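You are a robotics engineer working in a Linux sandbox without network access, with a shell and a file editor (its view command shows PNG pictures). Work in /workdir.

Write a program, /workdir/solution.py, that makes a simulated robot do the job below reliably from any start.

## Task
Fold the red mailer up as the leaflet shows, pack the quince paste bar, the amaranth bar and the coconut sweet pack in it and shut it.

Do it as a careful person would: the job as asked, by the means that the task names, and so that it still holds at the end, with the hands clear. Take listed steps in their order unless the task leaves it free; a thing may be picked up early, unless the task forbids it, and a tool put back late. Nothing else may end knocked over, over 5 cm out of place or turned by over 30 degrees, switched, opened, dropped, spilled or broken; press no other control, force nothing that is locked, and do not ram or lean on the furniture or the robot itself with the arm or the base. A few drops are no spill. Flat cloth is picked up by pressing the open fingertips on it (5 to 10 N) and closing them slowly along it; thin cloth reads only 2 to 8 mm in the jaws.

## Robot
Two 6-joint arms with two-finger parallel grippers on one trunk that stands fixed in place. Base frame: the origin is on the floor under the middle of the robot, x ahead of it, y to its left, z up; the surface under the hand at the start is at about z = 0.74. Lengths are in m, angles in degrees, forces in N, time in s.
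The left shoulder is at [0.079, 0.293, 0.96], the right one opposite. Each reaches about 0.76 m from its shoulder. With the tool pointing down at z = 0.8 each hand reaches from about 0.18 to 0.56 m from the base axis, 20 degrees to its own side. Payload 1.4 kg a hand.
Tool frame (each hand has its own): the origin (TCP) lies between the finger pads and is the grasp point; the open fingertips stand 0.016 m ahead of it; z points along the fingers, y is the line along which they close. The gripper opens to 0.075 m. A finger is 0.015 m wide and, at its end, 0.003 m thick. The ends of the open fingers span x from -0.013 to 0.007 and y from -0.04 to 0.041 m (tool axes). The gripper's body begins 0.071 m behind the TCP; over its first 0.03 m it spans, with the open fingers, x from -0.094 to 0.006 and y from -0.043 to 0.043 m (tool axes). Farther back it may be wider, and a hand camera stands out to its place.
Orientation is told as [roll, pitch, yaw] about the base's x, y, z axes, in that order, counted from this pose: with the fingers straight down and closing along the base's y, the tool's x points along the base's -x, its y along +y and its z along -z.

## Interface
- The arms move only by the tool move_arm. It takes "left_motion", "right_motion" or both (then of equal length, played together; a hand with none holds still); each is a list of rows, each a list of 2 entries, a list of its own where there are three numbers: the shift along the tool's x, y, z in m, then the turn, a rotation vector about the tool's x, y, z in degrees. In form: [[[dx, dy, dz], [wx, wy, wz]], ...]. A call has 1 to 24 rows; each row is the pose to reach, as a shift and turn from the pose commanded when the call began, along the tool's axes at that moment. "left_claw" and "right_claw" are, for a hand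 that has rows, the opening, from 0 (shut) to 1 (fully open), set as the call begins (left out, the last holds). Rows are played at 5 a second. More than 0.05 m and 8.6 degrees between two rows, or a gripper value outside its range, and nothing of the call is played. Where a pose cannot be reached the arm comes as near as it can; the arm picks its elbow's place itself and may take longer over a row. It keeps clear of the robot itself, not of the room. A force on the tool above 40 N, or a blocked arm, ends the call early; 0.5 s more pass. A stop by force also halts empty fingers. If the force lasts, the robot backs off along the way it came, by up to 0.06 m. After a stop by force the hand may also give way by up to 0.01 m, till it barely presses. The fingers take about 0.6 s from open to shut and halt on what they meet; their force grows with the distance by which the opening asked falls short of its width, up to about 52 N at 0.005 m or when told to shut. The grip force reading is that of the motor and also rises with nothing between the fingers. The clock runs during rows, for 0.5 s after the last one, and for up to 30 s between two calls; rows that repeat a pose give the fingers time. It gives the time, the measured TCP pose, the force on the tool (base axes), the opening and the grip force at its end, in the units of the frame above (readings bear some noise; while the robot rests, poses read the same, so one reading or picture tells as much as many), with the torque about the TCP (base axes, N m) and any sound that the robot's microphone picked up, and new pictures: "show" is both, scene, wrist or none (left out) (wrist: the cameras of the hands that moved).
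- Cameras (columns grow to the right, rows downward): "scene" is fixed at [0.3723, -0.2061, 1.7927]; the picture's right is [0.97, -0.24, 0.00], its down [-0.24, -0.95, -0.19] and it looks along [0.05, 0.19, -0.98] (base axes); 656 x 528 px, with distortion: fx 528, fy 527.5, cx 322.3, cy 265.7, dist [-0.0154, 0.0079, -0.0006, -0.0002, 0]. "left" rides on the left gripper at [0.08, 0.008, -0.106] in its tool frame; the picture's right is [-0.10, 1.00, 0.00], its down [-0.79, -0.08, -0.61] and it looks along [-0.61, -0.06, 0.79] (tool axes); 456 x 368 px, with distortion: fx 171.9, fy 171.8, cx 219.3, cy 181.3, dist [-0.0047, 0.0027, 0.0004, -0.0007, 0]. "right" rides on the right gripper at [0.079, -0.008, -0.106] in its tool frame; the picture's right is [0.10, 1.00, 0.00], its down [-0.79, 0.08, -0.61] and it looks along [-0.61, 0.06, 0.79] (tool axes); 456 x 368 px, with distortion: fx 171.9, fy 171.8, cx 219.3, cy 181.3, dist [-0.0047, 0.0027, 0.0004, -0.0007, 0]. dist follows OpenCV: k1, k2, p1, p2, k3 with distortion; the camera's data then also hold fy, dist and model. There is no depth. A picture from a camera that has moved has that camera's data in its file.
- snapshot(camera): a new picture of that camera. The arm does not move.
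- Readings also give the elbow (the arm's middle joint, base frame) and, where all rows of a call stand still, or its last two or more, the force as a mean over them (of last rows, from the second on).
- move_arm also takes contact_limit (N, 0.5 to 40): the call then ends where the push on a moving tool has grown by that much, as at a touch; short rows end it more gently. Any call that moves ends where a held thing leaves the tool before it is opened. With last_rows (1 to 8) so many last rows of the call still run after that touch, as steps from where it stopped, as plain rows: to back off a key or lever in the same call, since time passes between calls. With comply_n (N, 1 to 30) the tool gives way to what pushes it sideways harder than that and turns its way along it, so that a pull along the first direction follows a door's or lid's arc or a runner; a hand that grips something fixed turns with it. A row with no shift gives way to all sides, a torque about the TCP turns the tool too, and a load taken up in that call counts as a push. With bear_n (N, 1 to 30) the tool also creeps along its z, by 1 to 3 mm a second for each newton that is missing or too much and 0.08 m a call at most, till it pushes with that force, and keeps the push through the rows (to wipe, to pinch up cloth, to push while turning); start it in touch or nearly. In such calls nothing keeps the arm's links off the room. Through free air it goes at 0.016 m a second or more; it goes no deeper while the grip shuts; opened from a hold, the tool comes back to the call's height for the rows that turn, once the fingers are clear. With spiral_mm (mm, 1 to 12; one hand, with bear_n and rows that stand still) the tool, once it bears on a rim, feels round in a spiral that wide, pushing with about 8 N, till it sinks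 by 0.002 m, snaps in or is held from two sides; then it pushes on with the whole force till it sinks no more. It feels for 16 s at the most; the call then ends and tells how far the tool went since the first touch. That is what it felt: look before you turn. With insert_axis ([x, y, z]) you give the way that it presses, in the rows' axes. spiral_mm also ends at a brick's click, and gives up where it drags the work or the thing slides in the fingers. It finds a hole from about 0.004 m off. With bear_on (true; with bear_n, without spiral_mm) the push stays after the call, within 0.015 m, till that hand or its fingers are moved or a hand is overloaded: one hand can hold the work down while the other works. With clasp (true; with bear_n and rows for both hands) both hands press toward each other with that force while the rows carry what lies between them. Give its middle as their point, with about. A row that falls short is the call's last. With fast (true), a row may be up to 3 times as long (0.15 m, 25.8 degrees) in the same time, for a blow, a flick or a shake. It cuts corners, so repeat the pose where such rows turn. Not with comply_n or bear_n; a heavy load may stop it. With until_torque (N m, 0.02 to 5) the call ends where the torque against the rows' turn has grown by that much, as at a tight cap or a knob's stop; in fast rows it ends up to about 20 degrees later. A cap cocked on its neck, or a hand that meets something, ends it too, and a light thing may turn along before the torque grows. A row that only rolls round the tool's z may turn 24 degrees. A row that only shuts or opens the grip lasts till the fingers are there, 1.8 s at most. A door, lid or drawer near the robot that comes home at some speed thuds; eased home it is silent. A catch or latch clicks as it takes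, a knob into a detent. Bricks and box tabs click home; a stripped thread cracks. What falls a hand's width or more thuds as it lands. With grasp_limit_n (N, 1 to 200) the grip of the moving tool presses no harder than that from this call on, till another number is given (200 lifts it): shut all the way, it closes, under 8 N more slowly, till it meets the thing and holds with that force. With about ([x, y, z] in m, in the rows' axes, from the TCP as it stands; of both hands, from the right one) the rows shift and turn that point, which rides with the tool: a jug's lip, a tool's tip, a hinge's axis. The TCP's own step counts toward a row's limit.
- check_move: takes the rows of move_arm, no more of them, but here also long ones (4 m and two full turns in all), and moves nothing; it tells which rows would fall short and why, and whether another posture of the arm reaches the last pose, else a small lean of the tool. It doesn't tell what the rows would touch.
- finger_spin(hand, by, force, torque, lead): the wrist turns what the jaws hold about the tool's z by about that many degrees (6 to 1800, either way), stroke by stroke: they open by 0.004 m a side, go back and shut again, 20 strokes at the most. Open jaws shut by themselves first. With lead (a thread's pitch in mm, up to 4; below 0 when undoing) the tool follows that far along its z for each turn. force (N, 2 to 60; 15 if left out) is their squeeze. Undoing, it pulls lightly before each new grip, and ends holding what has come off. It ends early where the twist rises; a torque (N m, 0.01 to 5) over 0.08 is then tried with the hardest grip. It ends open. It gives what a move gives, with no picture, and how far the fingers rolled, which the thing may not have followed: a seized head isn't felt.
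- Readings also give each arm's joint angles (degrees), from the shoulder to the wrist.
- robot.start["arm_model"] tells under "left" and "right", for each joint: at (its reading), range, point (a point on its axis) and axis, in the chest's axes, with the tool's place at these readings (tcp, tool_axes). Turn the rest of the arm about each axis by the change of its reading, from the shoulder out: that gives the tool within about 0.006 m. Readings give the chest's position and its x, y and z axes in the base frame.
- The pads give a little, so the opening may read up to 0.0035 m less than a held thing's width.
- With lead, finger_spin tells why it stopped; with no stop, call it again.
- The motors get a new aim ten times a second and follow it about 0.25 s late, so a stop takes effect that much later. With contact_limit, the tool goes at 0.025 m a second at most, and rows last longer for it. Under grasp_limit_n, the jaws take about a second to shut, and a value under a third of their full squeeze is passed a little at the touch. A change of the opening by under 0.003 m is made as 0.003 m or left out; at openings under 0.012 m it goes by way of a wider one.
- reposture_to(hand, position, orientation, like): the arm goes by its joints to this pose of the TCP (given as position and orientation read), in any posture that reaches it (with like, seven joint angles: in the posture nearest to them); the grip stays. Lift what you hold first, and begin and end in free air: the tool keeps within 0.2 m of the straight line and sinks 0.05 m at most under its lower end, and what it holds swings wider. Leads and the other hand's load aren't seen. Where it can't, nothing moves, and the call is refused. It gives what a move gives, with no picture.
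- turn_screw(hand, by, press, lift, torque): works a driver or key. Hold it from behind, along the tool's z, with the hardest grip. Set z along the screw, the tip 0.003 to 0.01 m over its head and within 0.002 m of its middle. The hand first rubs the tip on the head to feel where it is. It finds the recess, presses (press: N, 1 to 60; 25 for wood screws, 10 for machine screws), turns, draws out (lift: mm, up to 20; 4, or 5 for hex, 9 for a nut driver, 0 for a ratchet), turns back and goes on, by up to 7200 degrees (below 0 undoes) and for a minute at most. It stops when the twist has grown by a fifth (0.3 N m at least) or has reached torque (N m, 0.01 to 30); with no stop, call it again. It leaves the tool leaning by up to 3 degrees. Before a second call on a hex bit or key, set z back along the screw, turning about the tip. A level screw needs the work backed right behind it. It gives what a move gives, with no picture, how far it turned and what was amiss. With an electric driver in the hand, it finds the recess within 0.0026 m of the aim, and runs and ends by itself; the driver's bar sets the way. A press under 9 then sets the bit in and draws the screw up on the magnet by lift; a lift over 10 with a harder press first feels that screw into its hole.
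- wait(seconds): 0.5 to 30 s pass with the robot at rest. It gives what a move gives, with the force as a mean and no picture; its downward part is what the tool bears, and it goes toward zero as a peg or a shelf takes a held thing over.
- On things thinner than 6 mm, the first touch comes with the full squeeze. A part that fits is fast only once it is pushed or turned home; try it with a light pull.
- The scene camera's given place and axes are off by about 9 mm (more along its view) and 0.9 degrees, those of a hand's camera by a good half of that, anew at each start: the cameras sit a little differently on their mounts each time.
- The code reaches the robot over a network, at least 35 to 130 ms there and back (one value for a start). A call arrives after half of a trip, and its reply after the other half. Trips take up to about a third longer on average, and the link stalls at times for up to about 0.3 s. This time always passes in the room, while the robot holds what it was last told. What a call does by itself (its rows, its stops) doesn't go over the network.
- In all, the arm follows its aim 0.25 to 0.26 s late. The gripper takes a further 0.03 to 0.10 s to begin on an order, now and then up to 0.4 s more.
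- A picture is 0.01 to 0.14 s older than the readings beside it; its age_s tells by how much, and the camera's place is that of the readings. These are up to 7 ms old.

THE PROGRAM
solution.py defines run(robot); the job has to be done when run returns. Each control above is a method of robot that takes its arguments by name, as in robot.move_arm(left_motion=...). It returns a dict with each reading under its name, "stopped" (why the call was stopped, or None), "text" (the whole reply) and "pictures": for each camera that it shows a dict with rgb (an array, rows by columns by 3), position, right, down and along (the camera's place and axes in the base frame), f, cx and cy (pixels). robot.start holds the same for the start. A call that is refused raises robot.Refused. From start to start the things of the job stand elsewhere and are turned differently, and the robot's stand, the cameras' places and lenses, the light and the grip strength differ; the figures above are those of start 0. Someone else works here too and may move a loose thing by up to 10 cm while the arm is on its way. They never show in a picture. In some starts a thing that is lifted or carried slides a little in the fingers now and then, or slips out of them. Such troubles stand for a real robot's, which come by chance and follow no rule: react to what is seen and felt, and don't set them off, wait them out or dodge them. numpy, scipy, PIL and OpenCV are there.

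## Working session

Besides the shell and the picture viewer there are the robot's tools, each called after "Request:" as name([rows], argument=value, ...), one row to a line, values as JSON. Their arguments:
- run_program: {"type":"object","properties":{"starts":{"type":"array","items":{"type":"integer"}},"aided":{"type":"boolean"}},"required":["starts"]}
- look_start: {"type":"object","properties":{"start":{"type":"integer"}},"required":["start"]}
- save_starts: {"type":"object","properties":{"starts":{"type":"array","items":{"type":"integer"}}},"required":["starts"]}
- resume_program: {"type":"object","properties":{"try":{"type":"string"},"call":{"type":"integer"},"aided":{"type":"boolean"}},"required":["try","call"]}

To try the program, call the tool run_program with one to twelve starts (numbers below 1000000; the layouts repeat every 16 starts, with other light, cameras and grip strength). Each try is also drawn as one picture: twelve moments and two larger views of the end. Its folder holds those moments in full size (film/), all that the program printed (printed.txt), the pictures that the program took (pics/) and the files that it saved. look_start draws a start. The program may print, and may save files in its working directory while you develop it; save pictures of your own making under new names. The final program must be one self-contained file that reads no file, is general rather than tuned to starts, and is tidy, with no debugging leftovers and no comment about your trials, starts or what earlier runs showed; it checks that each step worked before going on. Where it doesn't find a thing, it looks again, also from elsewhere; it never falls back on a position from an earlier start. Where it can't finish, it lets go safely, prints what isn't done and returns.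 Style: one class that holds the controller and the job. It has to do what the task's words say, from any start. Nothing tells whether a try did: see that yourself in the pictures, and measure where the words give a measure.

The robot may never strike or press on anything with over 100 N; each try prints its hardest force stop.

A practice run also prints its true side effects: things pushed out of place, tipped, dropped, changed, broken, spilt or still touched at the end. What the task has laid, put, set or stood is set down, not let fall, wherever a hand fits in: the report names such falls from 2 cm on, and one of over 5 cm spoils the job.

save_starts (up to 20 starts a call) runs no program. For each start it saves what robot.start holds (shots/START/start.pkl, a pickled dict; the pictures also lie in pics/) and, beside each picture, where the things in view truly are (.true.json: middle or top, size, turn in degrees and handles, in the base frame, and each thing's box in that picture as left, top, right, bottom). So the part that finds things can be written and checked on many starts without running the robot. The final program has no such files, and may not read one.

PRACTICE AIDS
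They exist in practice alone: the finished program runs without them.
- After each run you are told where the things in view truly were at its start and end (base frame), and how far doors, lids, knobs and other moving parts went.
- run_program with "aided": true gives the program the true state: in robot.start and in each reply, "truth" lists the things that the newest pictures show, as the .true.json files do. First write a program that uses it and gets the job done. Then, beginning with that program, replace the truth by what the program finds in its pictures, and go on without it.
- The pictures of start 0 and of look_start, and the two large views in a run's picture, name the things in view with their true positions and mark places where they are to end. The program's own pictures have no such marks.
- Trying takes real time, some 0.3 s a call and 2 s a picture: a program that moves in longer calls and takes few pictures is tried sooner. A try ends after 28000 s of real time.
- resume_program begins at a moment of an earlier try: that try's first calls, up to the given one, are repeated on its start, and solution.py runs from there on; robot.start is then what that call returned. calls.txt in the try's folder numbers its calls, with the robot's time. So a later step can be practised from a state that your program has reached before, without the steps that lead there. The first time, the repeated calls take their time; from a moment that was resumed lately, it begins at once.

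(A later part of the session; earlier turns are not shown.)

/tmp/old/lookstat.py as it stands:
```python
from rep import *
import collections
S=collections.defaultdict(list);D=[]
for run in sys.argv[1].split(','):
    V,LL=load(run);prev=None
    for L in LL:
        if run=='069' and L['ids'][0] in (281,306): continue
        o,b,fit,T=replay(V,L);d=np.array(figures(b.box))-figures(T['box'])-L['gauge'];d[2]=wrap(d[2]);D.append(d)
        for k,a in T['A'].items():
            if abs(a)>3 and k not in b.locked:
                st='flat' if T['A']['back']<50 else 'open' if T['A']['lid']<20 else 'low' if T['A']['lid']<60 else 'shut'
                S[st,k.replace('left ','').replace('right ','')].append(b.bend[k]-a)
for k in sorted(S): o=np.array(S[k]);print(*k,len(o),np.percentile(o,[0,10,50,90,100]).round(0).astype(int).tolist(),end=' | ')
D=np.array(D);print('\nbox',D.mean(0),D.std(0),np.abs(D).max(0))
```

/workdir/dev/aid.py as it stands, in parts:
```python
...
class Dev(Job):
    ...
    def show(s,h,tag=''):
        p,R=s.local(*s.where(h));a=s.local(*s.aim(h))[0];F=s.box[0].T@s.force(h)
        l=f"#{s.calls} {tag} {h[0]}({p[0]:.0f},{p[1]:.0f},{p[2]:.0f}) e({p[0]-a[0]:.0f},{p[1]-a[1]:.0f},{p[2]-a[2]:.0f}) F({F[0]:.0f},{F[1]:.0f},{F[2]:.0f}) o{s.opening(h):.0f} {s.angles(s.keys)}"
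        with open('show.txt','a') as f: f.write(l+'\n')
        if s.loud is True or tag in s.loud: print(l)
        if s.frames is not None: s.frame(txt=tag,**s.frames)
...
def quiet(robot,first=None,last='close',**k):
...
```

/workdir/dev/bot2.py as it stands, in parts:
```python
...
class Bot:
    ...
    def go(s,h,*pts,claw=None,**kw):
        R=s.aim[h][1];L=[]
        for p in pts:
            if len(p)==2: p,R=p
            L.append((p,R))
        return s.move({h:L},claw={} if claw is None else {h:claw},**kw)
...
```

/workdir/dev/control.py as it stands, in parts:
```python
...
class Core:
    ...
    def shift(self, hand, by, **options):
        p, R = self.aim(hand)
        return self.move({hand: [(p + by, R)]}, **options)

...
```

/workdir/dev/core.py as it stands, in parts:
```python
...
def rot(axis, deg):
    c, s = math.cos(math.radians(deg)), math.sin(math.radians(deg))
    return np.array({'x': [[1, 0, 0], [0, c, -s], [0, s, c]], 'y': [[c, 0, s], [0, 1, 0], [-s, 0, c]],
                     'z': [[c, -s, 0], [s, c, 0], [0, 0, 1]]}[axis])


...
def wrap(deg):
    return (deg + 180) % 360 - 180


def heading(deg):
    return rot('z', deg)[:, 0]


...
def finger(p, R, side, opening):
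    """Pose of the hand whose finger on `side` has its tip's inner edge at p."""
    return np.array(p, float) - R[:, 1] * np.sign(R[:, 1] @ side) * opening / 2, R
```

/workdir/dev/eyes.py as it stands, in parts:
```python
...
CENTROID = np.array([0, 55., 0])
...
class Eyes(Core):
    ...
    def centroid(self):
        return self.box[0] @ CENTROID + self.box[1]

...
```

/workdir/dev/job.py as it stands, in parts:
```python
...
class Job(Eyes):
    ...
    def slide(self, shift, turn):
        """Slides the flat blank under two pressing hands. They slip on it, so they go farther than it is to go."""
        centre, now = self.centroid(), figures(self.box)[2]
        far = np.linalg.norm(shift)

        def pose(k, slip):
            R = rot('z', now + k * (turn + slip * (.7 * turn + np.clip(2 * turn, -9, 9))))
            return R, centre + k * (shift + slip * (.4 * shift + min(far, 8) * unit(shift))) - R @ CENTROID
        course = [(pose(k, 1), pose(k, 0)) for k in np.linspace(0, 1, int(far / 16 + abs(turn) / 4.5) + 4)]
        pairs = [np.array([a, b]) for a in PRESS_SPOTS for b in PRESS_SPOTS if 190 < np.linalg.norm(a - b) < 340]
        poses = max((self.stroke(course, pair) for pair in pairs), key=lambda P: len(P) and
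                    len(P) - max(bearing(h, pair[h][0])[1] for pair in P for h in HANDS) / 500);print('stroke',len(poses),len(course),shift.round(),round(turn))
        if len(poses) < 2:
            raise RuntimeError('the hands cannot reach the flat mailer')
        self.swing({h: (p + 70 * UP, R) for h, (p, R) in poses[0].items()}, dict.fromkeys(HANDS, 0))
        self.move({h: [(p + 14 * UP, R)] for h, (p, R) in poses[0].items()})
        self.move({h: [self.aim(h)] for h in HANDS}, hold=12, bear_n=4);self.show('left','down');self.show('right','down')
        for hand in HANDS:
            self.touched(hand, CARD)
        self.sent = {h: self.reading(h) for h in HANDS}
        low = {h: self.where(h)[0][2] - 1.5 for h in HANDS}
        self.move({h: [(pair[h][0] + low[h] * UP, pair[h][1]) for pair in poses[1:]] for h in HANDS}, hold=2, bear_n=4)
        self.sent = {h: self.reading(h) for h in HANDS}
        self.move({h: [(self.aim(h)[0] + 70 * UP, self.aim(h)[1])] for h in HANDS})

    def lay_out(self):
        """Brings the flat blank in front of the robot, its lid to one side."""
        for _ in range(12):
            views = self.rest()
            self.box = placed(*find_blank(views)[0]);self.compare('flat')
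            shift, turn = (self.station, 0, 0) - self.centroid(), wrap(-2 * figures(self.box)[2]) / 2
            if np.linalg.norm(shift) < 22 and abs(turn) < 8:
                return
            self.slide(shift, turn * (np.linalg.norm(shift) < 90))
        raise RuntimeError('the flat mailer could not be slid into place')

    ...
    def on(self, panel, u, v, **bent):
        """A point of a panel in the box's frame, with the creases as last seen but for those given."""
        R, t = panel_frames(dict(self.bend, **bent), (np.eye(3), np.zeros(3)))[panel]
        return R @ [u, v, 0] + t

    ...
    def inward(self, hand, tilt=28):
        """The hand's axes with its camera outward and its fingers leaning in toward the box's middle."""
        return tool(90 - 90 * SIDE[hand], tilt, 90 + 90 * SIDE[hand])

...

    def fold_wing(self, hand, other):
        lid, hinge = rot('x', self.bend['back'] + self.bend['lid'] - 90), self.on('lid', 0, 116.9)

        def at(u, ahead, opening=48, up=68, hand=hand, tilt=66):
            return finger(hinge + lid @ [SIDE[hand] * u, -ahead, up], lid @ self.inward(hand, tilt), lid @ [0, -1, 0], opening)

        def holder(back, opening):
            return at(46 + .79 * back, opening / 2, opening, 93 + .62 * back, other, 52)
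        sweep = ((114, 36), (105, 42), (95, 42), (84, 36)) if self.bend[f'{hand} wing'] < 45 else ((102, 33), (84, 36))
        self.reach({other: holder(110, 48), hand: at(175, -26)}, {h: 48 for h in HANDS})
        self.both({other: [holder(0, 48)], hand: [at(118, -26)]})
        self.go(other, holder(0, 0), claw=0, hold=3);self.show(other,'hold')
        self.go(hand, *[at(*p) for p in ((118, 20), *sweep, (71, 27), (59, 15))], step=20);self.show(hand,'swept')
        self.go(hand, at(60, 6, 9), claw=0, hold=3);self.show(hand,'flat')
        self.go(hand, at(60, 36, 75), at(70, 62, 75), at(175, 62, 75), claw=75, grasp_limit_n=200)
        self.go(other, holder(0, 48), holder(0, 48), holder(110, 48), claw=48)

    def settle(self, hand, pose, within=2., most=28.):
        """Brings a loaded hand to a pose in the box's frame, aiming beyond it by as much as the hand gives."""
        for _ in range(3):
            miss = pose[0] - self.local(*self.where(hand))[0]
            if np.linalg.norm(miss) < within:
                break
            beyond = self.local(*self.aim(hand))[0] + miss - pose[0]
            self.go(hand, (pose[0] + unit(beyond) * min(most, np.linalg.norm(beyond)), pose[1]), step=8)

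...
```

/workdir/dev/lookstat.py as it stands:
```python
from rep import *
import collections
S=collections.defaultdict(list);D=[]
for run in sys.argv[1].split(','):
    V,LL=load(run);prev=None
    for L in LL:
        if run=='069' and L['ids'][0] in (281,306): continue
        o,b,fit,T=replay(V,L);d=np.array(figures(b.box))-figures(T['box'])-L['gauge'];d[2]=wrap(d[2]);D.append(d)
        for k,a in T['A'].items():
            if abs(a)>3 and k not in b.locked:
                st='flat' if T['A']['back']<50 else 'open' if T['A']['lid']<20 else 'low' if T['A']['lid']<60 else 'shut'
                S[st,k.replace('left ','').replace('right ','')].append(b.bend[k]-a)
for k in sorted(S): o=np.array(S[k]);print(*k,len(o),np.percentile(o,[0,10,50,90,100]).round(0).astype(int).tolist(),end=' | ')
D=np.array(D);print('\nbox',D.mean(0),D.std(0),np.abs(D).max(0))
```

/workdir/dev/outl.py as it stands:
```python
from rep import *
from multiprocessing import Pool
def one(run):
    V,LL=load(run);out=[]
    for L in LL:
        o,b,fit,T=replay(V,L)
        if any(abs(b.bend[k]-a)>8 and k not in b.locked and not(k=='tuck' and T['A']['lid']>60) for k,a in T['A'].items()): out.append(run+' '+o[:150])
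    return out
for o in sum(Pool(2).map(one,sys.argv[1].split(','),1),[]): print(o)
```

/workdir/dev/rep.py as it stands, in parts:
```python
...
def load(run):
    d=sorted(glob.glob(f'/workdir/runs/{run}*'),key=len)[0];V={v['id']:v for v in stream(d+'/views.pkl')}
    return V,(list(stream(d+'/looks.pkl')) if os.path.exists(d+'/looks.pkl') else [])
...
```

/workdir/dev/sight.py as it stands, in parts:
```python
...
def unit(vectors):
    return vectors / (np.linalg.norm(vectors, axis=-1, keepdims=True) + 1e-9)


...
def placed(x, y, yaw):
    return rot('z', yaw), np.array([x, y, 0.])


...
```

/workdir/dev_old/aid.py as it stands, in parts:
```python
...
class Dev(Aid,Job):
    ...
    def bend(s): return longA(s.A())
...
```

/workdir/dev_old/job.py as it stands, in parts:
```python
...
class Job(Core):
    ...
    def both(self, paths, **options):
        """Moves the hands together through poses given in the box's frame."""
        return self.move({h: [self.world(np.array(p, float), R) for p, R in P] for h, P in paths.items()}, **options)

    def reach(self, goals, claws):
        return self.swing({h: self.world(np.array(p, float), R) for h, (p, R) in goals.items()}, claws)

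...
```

Request:
resume_program(try="091_start18", call=407, aided=true)

```text
start 18: the program ran to its end; ended at 706 s after 52 calls; force stops 0; side effects: none; picture: runs/092_start18/film.png
truly, at the start (base frame, m): red mailer middle [0.446, -0.118, 0.741], turned -89.0 degrees; quince paste bar middle [0.678, 0.136, 0.75], turned -60.0 degrees; red mailer inside top [0.45, -0.118, 0.743], turned -89.0 degrees; amaranth bar middle [0.52, 0.244, 0.749], turned 161.0 degrees; coconut sweet pack middle [0.603, -0.348, 0.749], turned -165.0 degrees; red mailer left front ear middle [0.358, 0.002, 0.741], turned to -0.0 degrees (shut 90.0, open 0.0); red mailer left inner wall middle [0.444, 0.073, 0.741], turned to 0.0 degrees (shut 90.0, open 0.0); red mailer left wall top middle [0.444, 0.041, 0.741], turned to 0.0 degrees (shut 90.0, open 0.0); red mailer left outer wall middle [0.445, 0.009, 0.741], turned to -0.0 degrees (shut 90.0, open 0.0); red mailer front wall middle [0.358, -0.119, 0.741], turned to 0.0 degrees (shut 90.0, open 0.0); red mailer right front ear middle [0.361, -0.24, 0.741], turned to -0.0 degrees (shut 90.0, open 0.0); red mailer left back ear middle [0.531, 0.004, 0.741], turned to 0.0 degrees (shut 90.0, open 0.0); red mailer right outer wall middle [0.447, -0.246, 0.741], turned to -0.0 degrees (shut 90.0, open 0.0); red mailer right wall top middle [0.448, -0.278, 0.741], turned to 0.0 degrees (shut 90.0, open 0.0); red mailer right inner wall middle [0.448, -0.31, 0.741], turned to 0.0 degrees (shut 90.0, open 0.0); red mailer back wall middle [0.534, -0.117, 0.741], turned to -0.0 degrees (shut 90.0, open 0.0)
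truly, at the end (base frame, m): red mailer middle [0.391, -0.001, 0.741], turned -89.0 degrees; quince paste bar middle [0.398, -0.05, 0.753], turned -90.0 degrees; red mailer inside top [0.395, -0.001, 0.743], turned -89.0 degrees; amaranth bar middle [0.396, 0.061, 0.752], turned 90.0 degrees; coconut sweet pack middle [0.394, 0.005, 0.752], turned -88.0 degrees; red mailer right lid wing middle [0.445, -0.088, 0.862], turned to 90.2 degrees (shut 90.0, open 0.0); red mailer left lid wing middle [0.443, 0.086, 0.862], turned to 90.5 degrees (shut 90.0, open 0.0); red mailer right wall top middle [0.392, -0.096, 0.8], turned to 79.2 degrees (shut 90.0, open 0.0); red mailer left wall top middle [0.39, 0.094, 0.8], turned to 80.3 degrees (shut 90.0, open 0.0); red mailer right outer wall middle [0.392, -0.1, 0.771], turned to 89.6 degrees (shut 90.0, open 0.0); red mailer left outer wall middle [0.39, 0.097, 0.771], turned to 89.6 degrees (shut 90.0, open 0.0); red mailer right inner wall middle [0.392, -0.093, 0.772], turned to 100.0 degrees (shut 90.0, open 0.0); red mailer left inner wall middle [0.39, 0.09, 0.772], turned to 98.9 degrees (shut 90.0, open 0.0); red mailer tuck flap middle [0.48, 0.0, 0.936], turned to 11.7 degrees (shut 90.0, open 0.0); red mailer front wall middle [0.332, -0.002, 0.77], turned to 89.5 degrees (shut 90.0, open 0.0); red mailer lid middle [0.465, 0.0, 0.855], turned to -13.9 degrees (shut 90.0, open 0.0)
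truly, parts that move: red mailer left front ear turns from 90 (shut) to 0 (open) degrees: -0 at the start, -11.7 to 136 on the way, 89.5 at the end; red mailer left inner wall turns from 90 (shut) to 0 (open) degrees: 0 at the start, 0 to 104.5 on the way, 98.9 at the end; red mailer left wall top turns from 90 (shut) to 0 (open) degrees: 0 at the start, 0 to 99.5 on the way, 80.3 at the end; red mailer left outer wall turns from 90 (shut) to 0 (open) degrees: -0 at the start, -0 to 90.4 on the way, 89.6 at the end; red mailer front wall turns from 90 (shut) to 0 (open) degrees: 0 at the start, 0 to 140.4 on the way, 89.5 at the end; red mailer right front ear turns from 90 (shut) to 0 (open) degrees: -0 at the start, -11.7 to 134.7 on the way, 89.5 at the end; red mailer left back ear turns from 90 (shut) to 0 (open) degrees: 0 at the start, -78.9 to 135.6 on the way, 89.5 at the end; red mailer right outer wall turns from 90 (shut) to 0 (open) degrees: -0 at the start, -0.8 to 90.4 on the way, 89.6 at the end
resumed 0.1 407
look  [395.  -1. -90.] err [ 2.  0. -0.] 0.78 1s
== fold the right wing @415 t=653
#418 hold l(-43,81,151) e(3,-1,1) F(0,2,2) o2 L=-14 lw=0 rw=0 |1,-4,-0 r0,0,0
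#419 swept r(121,94,116) e(1,6,-4) F(1,9,-2) o60 L=-14 lw=0 rw=14 |0,-7,1 r0,-0,-1
    (120, 16) [ 0.2 -1.5 -0.1]
#420 swept r(118,83,119) e(1,8,-5) F(1,7,-2) o60 L=-14 lw=0 rw=20 |0,-12,1 r0,-0,-2
    (117, 31) [ 0.9 -5.6  0.4]
#421 swept r(111,72,119) e(4,10,-8) F(3,9,-4) o60 L=-16 lw=0 rw=36 |-4,-18,1 r0,-0,-2
    (107, 44) [-1.6 -9.1 -0.3]
#422 swept r(101,65,120) e(4,8,-7) F(4,6,-2) o60 L=-16 lw=0 rw=64 |-5,-17,0 r0,0,-2
    (97, 48) [-2.4 -8.8 -0.7]
#423 swept r(90,60,121) e(3,3,-7) F(2,2,-1) o60 L=-15 lw=0 rw=89 |-6,-15,1 r0,-0,-2
    (87, 49) [-2.4 -7.8 -0.5]
#424 swept r(76,58,122) e(3,-1,-6) F(2,0,1) o60 L=-15 lw=0 rw=111 |-5,-12,1 r0,-0,-1
    (73, 47) [-2.1 -5.8 -0.5]
#425 swept r(61,68,120) e(3,-2,-5) F(2,-6,1) o60 L=-15 lw=0 rw=138 |-5,-11,0 r0,0,-1
    (58, 36) [-2.1 -5.1 -0.6]
#426 swept r(53,83,117) e(1,-4,-4) F(2,2,-0) o60 L=-14 lw=0 rw=160 |-3,-8,0 r-0,0,-0
    (52, 18) [-1.3 -3.2 -0.3]
#427 flat r(58,70,121) e(-2,-4,-2) F(-1,3,-0) o6 L=-14 lw=0 rw=172 |-1,-5,0 r0,-0,-0
look lw=0 rw=90 [393.   0. -90.] err [2. 0. 0.] 0.82 1s
== fold the left wing @437 t=680
#440 hold r(43,80,151) e(-3,-2,2) F(-0,-1,0) o2 L=-14 lw=0 rw=90 |0,-3,0 r0,0,0
#441 swept l(-122,93,118) e(-2,4,-2) F(0,6,-1) o60 L=-14 lw=12 rw=90 |1,-8,1 r-0,0,2
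    (120, 16) [-0.7 -2.4  0.4]
#442 swept l(-119,82,121) e(-2,7,-2) F(-1,7,-2) o60 L=-15 lw=19 rw=90 |1,-13,2 r0,1,3
    (117, 31) [-1.1 -5.6  0.6]
#443 swept l(-112,71,123) e(-5,9,-4) F(-3,7,-3) o60 L=-16 lw=38 rw=90 |4,-16,1 r0,0,3
    (107, 44) [ 1.  -8.2  0. ]
#444 swept l(-102,65,123) e(-5,7,-5) F(-3,5,-1) o60 L=-15 lw=62 rw=90 |6,-15,0 r0,-0,2
    (97, 48) [ 2.2 -7.5 -0.8]
#445 swept l(-93,60,124) e(-6,3,-4) F(-2,4,-1) o60 L=-15 lw=81 rw=90 |7,-14,0 r-0,-0,2
    (87, 49) [ 2.4 -7.1 -0.9]
#446 swept l(-78,59,124) e(-5,-0,-3) F(-3,3,-0) o60 L=-15 lw=104 rw=90 |7,-11,0 r-0,-0,1
    (73, 47) [ 2.3 -5.5 -0.6]
#447 swept l(-62,68,123) e(-4,-2,-1) F(-1,0,0) o60 L=-15 lw=131 rw=90 |6,-10,-0 r0,-0,1
    (58, 36) [ 2.4 -4.6 -0.7]
#448 swept l(-54,83,120) e(-2,-4,-1) F(-1,-6,0) o60 L=-14 lw=155 rw=90 |5,-7,0 r-0,-0,1
    (52, 18) [ 1.8 -2.4 -0.6]
#449 flat l(-59,70,124) e(1,-4,0) F(1,1,-0) o6 L=-14 lw=172 rw=90 |2,-5,1 r0,0,1
look lw=90 rw=90 [391.  -1. -89.] err [2. 0. 0.] 0.81 1s
```

```bash
cd /workdir; python - <<'E'
s=open('dev/job.py').read()
old=s[s.index("    def fold_wing("):s.index("    def settle(")]
new='''    def fold_wing(self, hand, other):
        """One finger sweeps the wing round, in an arc that allows for the give of both hands, and the jaws press it flat."""
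        lid, hinge = rot('x', self.bend['back'] + self.bend['lid'] - 90), self.on('lid', 0, 116.9)

        def at(u, ahead, opening=60, up=66, hand=hand, tilt=66):
            return finger(hinge + lid @ [SIDE[hand] * u, -ahead, up], lid @ self.inward(hand, tilt), lid @ [0, -1, 0], opening)

        def holder(back, opening):
            return at(46 + .79 * back, opening / 2, opening, 93 + .62 * back, other, 52)
        stiff = np.interp(self.bend[f'{hand} wing'], (10, 60), (1, .7))
        sweep = [at(u, ahead * stiff) for u, ahead in ((120, 18), (117, 34), (108, 47), (98, 51), (87, 52), (73, 49), (58, 37))]
        self.reach({other: holder(110, 48), hand: at(175, -26)}, {other: 48, hand: 60})
        self.both({other: [holder(0, 48)], hand: [at(118, -26)]})
        self.go(other, holder(0, 0), claw=0, hold=3);self.show(other,'hold')
        self.go(hand, *sweep, at(53, 18), step=20);self.show(hand,'swept')
        self.go(hand, at(60, 6, 9), claw=0, hold=3);self.show(hand,'flat')
        self.go(hand, at(60, 36, 75), at(70, 62, 75), at(175, 62, 75), claw=75, grasp_limit_n=200)
        self.go(other, holder(0, 48), holder(0, 48), holder(110, 48), claw=48)

'''
open('dev/job.py','w').write(s.replace(old,new))
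E
cd dev; python - <<'E'
import subprocess
E
python lookstat.py 091_start1,091_start28,091_start18,091_start20; python outl.py 091_start1,091_start28,091_start18,091_start20; cd ..;  for r in 091_start1 091_start28 091_start18 091_start20; do echo "--- $r"; grep -v "^   >#" runs/$r/log.txt | awk '/== pack the quince/{p=1} !p' | cut -c1-120 | grep -v "^==" | head -12; done
```

```text
flat front 6 [-1, 0, 0, 0, 0] | flat tuck 6 [0, 0, 0, 1, 1] | low lid 4 [3, 3, 4, 4, 4] | low tuck 4 [-4, -3, -3, -2, -2] | low wing 8 [-4, -3, 0, 12, 20] | open back 20 [1, 1, 2, 3, 5] | open back ear 44 [-5, -3, 1, 3, 4] | open front 20 [-1, 0, 2, 2, 5] | open front ear 16 [-1, -1, 0, 2, 3] | open lid 64 [-6, -3, 1, 2, 2] | open tuck 64 [-1, -1, 1, 2, 3] | open wing 36 [0, 1, 2, 2, 3] | shut lid 8 [-1, -1, 0, 2, 2] | shut tuck 8 [-11, -8, 4, 18, 18] | shut wing 16 [-4, -3, 0, 15, 20] | 
box [ 1.1  0.2 -0. ] [0.8 0.5 0.1] [3.6 1.1 0.4]
091_start18 505 L=41(44) lw=91(100) rw=91(111) err[-1.   0.8 -0.2] 0.80 [-49, -6, 0]
091_start18 525 L=74 T=101(106) lw=91(100) rw=91(111) err[0.3 0.9 0.1] 0.82 [-159, 0, -34]
091_start18 540 L=92 T=88(106) lw=91(100) rw=91(111) err[-0.5  0.8  0. ] 0.86 [-166, -166, 0]
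--- 091_start1
adjust True 11 / 11 worst [4.9 5. ] touch [] gauge [ 2.3 -1.   0. ] 3s
ama [545. 311.  52.] err [-8.  4. -3.]
qui [357. 268.  15.] err [-8. -0. -2.]
ama [416. 382.   0.] err [-5.  1. -0.]
ama [416. 382.   0.] err [-5.  1. -0.]
flat [468. -92.  28.] err [0. 0. 0.]
stroke 14 14 [-54.  43.   0.] -28
flat [400. -60.   4.] err [ 2. -1. -0.]
adjust True 11 / 11 worst [5.4 5.5] touch [0.9 0.6] gauge [ 2.3 -1.4  0.1] 2s
look F=7 T=8 [395. -58.   4.] err [ 1.  0. -0.] 0.97 1s
look F=19 T=8 [394. -52.   4.] err [ 1.  0. -0.] 0.96 1s
look B=96 L=-13 lbe=-45 rbe=-45(-48) [394. -51.   5.] err [ 1.  0. -0.] 0.94 1s
--- 091_start28
adjust True 11 / 11 worst [4.5 5.3] touch [] gauge [ 0.2  0.2 -0.1] 3s
flat [388.  16. -84.] err [ 1.  1. -0.]
stroke 12 26 [-55. -22.   0.] 84
flat [372. -16. -56.] err [-1.  1. -1.]
stroke 15 18 [-30. -15.   0.] 56
flat [352. -60. -12.] err [ 2. -2.  1.]
stroke 8 8 [25.  6.  0.] 12
flat [376. -64.   0.] err [-0. -1.  1.]
adjust True 11 / 11 worst [5.  5.8] touch [ 0.2  0.3  0.4 -0.   0.8  0. ] gauge [-0.   0.7 -0.1] 2s
look F=10 T=9 [375. -63.  -1.] err [1. 0. 0.] 0.95 1s
look B=96 L=-14(-17) lbe=-45 rbe=-45(-48) [375. -61.  -1.] err [ 1. -0.  0.] 0.95 1s
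look F=81 [375. -61.  -1.] err [ 1. -1. -0.] 0.91 1s
--- 091_start18
adjust True 11 / 11 worst [3.9 4.7] touch [] gauge [ 1.3 -0.3  0.1] 4s
flat [ 444. -120.  -88.] err [-3. -1.  1.]
stroke 8 13 [-105.  118.    0.] 0
flat [376. -40. -92.] err [-1.  1. -1.]
stroke 12 27 [-37.  42.   0.] -88
flat [ 360.    4. -124.] err [-1. -3.  2.]
stroke 11 18 [-12.  27.   0.] -56
flat [ 316.   24. -144.] err [-0.  1. -1.]
stroke 11 15 [46. 20.  0.] -36
flat [ 308.   32. -152.] err [-3. -3.  1.]
stroke 11 14 [60. 17.  0.] -28
flat [ 324.   44. -160.] err [-5. -2.  2.]
--- 091_start20
adjust True 11 / 11 worst [4.5 4.9] touch [] gauge [ 1.1 -0.2  0.1] 4s
flat [ 508.  200. -160.] err [-1. -1.  2.]
stroke 16 16 [-139. -148.    0.] 0
flat [ 364.   32. -168.] err [-1. -0.  1.]
stroke 8 8 [13. 22.  0.] -12
flat [380.  60. 180.] err [-2.  1.  1.]
adjust True 11 / 11 worst [6.  6.8] touch [-0.   1.   1.9  1.2] gauge [ 0.2 -0.8  0.1] 2s
look F=8 T=20 [379.  58. 179.] err [ 1.  0. -0.] 0.93 1s
look B=96 L=-13 lbe=-45(-49) rbe=-45 [379.  53. 179.] err [2. 1. 0.] 0.94 1s
look F=80(85) [379.  53. 179.] err [2. 1. 0.] 0.90 1s
look  [391.  -2. -91.] err [ 1.  1. -0.] 0.87 1s
look rfe=72(76) rbe=72 [391.  -3. -91.] err [ 2. -0. -0.] 0.90 1s
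```

```bash
cd /workdir; grep -h "^flat\|^stroke" runs/091_start18/log.txt; for r in runs/08[89]_start* runs/091*; do echo -n "${r#runs/} n=$(grep -c '^stroke' $r/log.txt) "; python - $r <<'E'
import sys,pickle
f=open(sys.argv[1]+'/ckpt.pkl','rb');t,x,c,d=pickle.load(f);print('edge',d['edge'],'t',round(t))
E
done
```

```text
flat [ 444. -120.  -88.] err [-3. -1.  1.]
stroke 8 13 [-105.  118.    0.] 0
flat [376. -40. -92.] err [-1.  1. -1.]
stroke 12 27 [-37.  42.   0.] -88
flat [ 360.    4. -124.] err [-1. -3.  2.]
stroke 11 18 [-12.  27.   0.] -56
flat [ 316.   24. -144.] err [-0.  1. -1.]
stroke 11 15 [46. 20.  0.] -36
flat [ 308.   32. -152.] err [-3. -3.  1.]
stroke 11 14 [60. 17.  0.] -28
flat [ 324.   44. -160.] err [-5. -2.  2.]
stroke 10 11 [51.  8.  0.] -20
flat [ 324.   56. -172.] err [ 2. -1. -2.]
stroke 9 9 [62. -2.  0.] -8
flat [ 348.   56. -176.] err [ 2. -1. -2.]
stroke 7 7 [42. -1.  0.] -4
flat [ 368.   56. -176.] err [-4. -1. -0.]
stroke 6 6 [22. -1.  0.] -4
flat [388.  56. 180.] err [-1. -1.  0.]
088_start1 n=1 edge 232.0 t 110
088_start11 n=6 edge 276.0 t 152
088_start3 n=5 edge 276.0 t 126
088_start9 n=6 edge 176.0 t 142
089_start1 n=1 edge 232.0 t 111
089_start16 n=2 edge 280.0 t 140
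089_start28 n=3 edge 224.0 t 163
089_start29 n=4 edge 180.0 t 128
089_start30 n=4 edge 228.0 t 146
089_start31 n=6 edge 228.0 t 182
091_start1 n=1 edge 232.0 t 113
091_start18 n=9 edge 324.0 t 228
091_start20 n=2 edge 276.0 t 87
091_start28 n=3 edge 228.0 t 145
```

View /workdir/runs/091_start18/film.png

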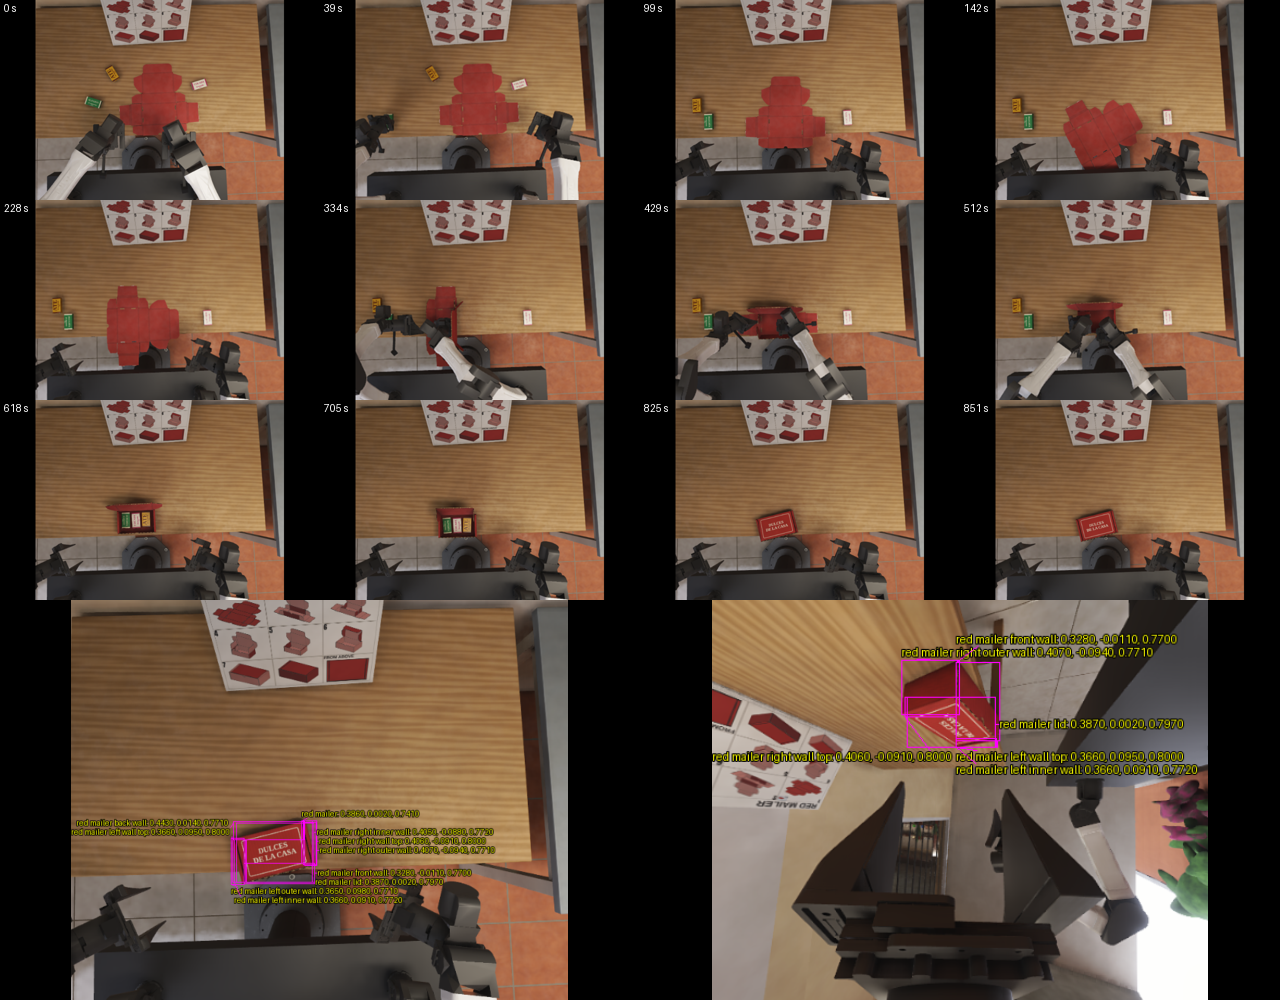

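```bash
cd /workdir; cat > /tmp/st.py <<'E'
import sys,re,glob,pickle
sys.path.insert(0,'/workdir/dev')
from aid import *
for r in sorted(glob.glob('/workdir/runs/08[89]_start*')+glob.glob('/workdir/runs/09[1-9]_start*')):
    if not os.path.exists(r+'/log.txt') or len(sys.argv)>1 and sys.argv[1] not in r: continue
    edge=pickle.load(open(r+'/ckpt.pkl','rb'))[3]['edge'];L=[l for l in open(r+'/log.txt') if l.startswith(('flat','stroke'))]
    num=lambda l:[float(x) for x in re.findall(r'-?\d+\.?\d*',l)]
    for i,l in enumerate(L):
        if l.startswith('stroke') and i+1<len(L):
            a,s,b=num(L[i-1]),num(l),num(L[i+1]);f=(s[0]-1)/(s[1]-1)
            c=lambda a:(placed(*(np.array(a[:3])-a[3:6]))[0]@CENTROID+placed(*(np.array(a[:3])-a[3:6]))[1])[:2]
            print(r[14:],'edge',int(edge),'from',c(a).round().astype(int),'yaw %4d'%a[2],'cmd',(f*np.array(s[2:4])).round().astype(int),'%3d'%(f*s[5]),'got',(c(b)-c(a)).round().astype(int),'%3d'%wrap(b[2]-a[2]),'margin',int(c(b)[0]-edge))
E
python /tmp/st.py
```

```text
088_start1 edge 232 from [442 -43] yaw   28 cmd [-54  43] -28 got [-48  41] -24 margin 162
088_start11 edge 276 from [479 -40] yaw -100 cmd [-90  42]   0 got [-107   50]   0 margin 96
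088_start11 edge 276 from [372   9] yaw -100 cmd [ 6 -3] -25 got [-9  4] -16 margin 87
088_start11 edge 276 from [363  13] yaw -116 cmd [10 -4] -23 got [ 3 -1] -20 margin 89
088_start11 edge 276 from [366  12] yaw -136 cmd [13 -7] -25 got [-3 -6] -24 margin 86
088_start11 edge 276 from [363   6] yaw -160 cmd [25 -4] -20 got [4 0] -12 margin 90
088_start11 edge 276 from [367   6] yaw -172 cmd [24 -6]  -8 got [ 7 -2]  -4 margin 97
088_start3 edge 276 from [520 -41] yaw  -52 cmd [-131   42]   0 got [-131   36]  -4 margin 113
088_start3 edge 276 from [389  -5] yaw  -56 cmd [1 2]  26 got [-20  20]  20 margin 93
088_start3 edge 276 from [369  15] yaw  -36 cmd [ 15 -12]  27 got [  7 -15]  20 margin 100
088_start3 edge 276 from [376   0] yaw  -16 cmd [13 -1]  16 got [-1 -3]   8 margin 98
088_start3 edge 276 from [375  -3] yaw   -8 cmd [12  6]   8 got [5 3]   4 margin 103
088_start9 edge 176 from [475 234] yaw  -60 cmd [ -88 -236]   0 got [ -94 -238]   0 margin 204
088_start9 edge 176 from [381  -4] yaw  -60 cmd [4 2]  26 got [-12  17]  20 margin 193
088_start9 edge 176 from [369  14] yaw  -40 cmd [ 18 -12]  33 got [-22 -14]  20 margin 170
088_start9 edge 176 from [347  -1] yaw  -20 cmd [41  0]  20 got [ 7 -2]   4 margin 178
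088_start9 edge 176 from [354  -3] yaw  -16 cmd [33  3]  16 got [ 17 -15]  16 margin 194
088_start9 edge 176 from [371 -18] yaw    0 cmd [16 17]   0 got [16 16]  -4 margin 210
089_start1 edge 232 from [442 -43] yaw   28 cmd [-50  43] -28 got [-44  37] -24 margin 166
089_start16 edge 280 from [ 444 -148] yaw  144 cmd [-52 148]   0 got [-63 170]  -4 margin 100
089_start16 edge 280 from [380  21] yaw  140 cmd [  7 -22]  40 got [ -7 -30]  40 margin 93
089_start28 edge 224 from [439  21] yaw  -84 cmd [-22 -10]  36 got [-19   0]  32 margin 195
089_start28 edge 224 from [419  21] yaw  -52 cmd [-25 -18]  42 got [-53 -24]  36 margin 142
089_start28 edge 224 from [366  -3] yaw  -16 cmd [21  3]  16 got [13 -8]  20 margin 155
089_start29 edge 180 from [493  85] yaw   96 cmd [-95 -78]   0 got [-102  -88]  -4 margin 211
089_start29 edge 180 from [391  -3] yaw   92 cmd [-2  1]  28 got [-10  -1]  24 margin 201
089_start29 edge 180 from [382  -4] yaw  116 cmd [2 2]  30 got [  6 -14]  24 margin 207
089_start29 edge 180 from [388 -18] yaw  140 cmd [-1 18]  40 got [-6 21]  36 margin 201
089_start30 edge 228 from [455   4] yaw  -72 cmd [-33  -2]  34 got [-44  14]  20 margin 183
089_start30 edge 228 from [411  18] yaw  -52 cmd [-20 -16]  45 got [-65 -33]  40 margin 118
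089_start30 edge 228 from [347 -15] yaw  -12 cmd [41 14]  12 got [14  9]   8 margin 132
089_start30 edge 228 from [361  -6] yaw   -4 cmd [28  5]   4 got [6 1]   0 margin 138
089_start31 edge 228 from [497   0] yaw  -88 cmd [-95   2]   0 got [-114    2]   4 margin 154
089_start31 edge 228 from [383   2] yaw  -84 cmd [ 2 -1]  26 got [-13  -8]  20 margin 142
089_start31 edge 228 from [370  -7] yaw  -64 cmd [7 3]  24 got [ 0 -3]  20 margin 142
089_start31 edge 228 from [370  -9] yaw  -44 cmd [14  6]  34 got [-21   7]  24 margin 120
089_start31 edge 228 from [349  -3] yaw  -20 cmd [41  4]  20 got [10 -1]   8 margin 131
089_start31 edge 228 from [359  -4] yaw  -12 cmd [29  2]  12 got [ 18 -10]  16 margin 149
091_start1 edge 232 from [442 -43] yaw   28 cmd [-54  43] -28 got [-48  39] -24 margin 162
091_start18 edge 324 from [ 502 -118] yaw  -88 cmd [-61  69]   0 got [-70  76]  -4 margin 107
091_start18 edge 324 from [432 -42] yaw  -92 cmd [-16  18] -37 got [-26  17] -32 margin 81
091_start18 edge 324 from [405 -25] yaw -124 cmd [-7 16] -32 got [-56   4] -20 margin 25
091_start18 edge 324 from [349 -21] yaw -144 cmd [33 14] -25 got [-13   7]  -8 margin 11
091_start18 edge 324 from [336 -14] yaw -152 cmd [46 13] -21 got [10  8]  -8 margin 21
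091_start18 edge 324 from [346  -6] yaw -160 cmd [46  7] -18 got [-14   9] -12 margin 7
091_start18 edge 324 from [332   3] yaw -172 cmd [62 -2]  -8 got [20 -1]  -4 margin 27
091_start18 edge 324 from [352   2] yaw -176 cmd [42 -1]  -4 got [24  0]   0 margin 51
091_start18 edge 324 from [376   2] yaw -176 cmd [22 -1]  -4 got [13  0]  -4 margin 65
091_start20 edge 276 from [526 149] yaw -160 cmd [-139 -148]   0 got [-151 -171]  -8 margin 99
091_start20 edge 276 from [375 -22] yaw -168 cmd [13 22] -12 got [ 6 26] -12 margin 105
091_start28 edge 228 from [442  21] yaw  -84 cmd [-24 -10]  36 got [-24  -6]  28 margin 190
091_start28 edge 228 from [418  15] yaw  -56 cmd [-25 -12]  46 got [-56 -19]  44 margin 134
091_start28 edge 228 from [362  -4] yaw  -12 cmd [25  6]  12 got [15 -4]  12 margin 148
```

```bash
cd /workdir; python - <<'E'
s=open('dev/job.py').read()
s=s.replace('''        """Slides the flat blank under two pressing hands. They slip on it, so they go farther than it is to go."""
''','''        """Slides the flat blank under two pressing hands. They slip on it, most of all outward, so they go farther than it is to go."""
''')
s=s.replace('''        far = np.linalg.norm(shift)

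        def pose(k, slip):
            R = rot('z', now + k * (turn + slip * (.7 * turn + np.clip(2 * turn, -9, 9))))
            return R, centre + k * (shift + slip * (.4 * shift + min(far, 8) * unit(shift))) - R @ CENTROID
        course = [(pose(k, 1), pose(k, 0)) for k in np.linspace(0, 1, int(far / 16 + abs(turn) / 4.5) + 4)]
''','''        far, outward = np.linalg.norm(shift), max(shift[0], 0) * heading(0)

        def pose(k, slip):
            R = rot('z', now + k * (turn + slip * (.7 * turn + np.clip(2 * turn, -9, 9))))
            return R, centre + k * (shift + slip * (.35 * shift + .6 * outward + min(far, 8) * unit(shift))) - R @ CENTROID
        course = [(pose(k, 1), pose(k, 0)) for k in np.linspace(0, 1, int((far + outward[0] / 2) / 16 + abs(turn) / 4.5) + 4)]
''')
s=s.replace('''        """Brings the flat blank in front of the robot, its lid to one side."""
        for _ in range(12):''','''        """Brings the flat blank in front of the robot, its lid to one side. As it turns it creeps toward the table's edge."""
        for _ in range(16):''')
s=s.replace('''            self.slide(shift, turn * (np.linalg.norm(shift) < 90))
''','''            most = max(0, self.centroid()[0] - self.edge - 35) * .6 * (np.linalg.norm(shift) < 90)
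            self.slide(shift + min(abs(turn), 30) * heading(0), np.clip(turn, -most, most))
''')
open('dev/job.py','w').write(s)
E
cat > solution.py <<'E'
import sys
sys.path.insert(0,'/workdir/dev')
from aid import *
def run(robot): quiet(robot,'prepare','prepare')
E
```

```text
(no output)
```

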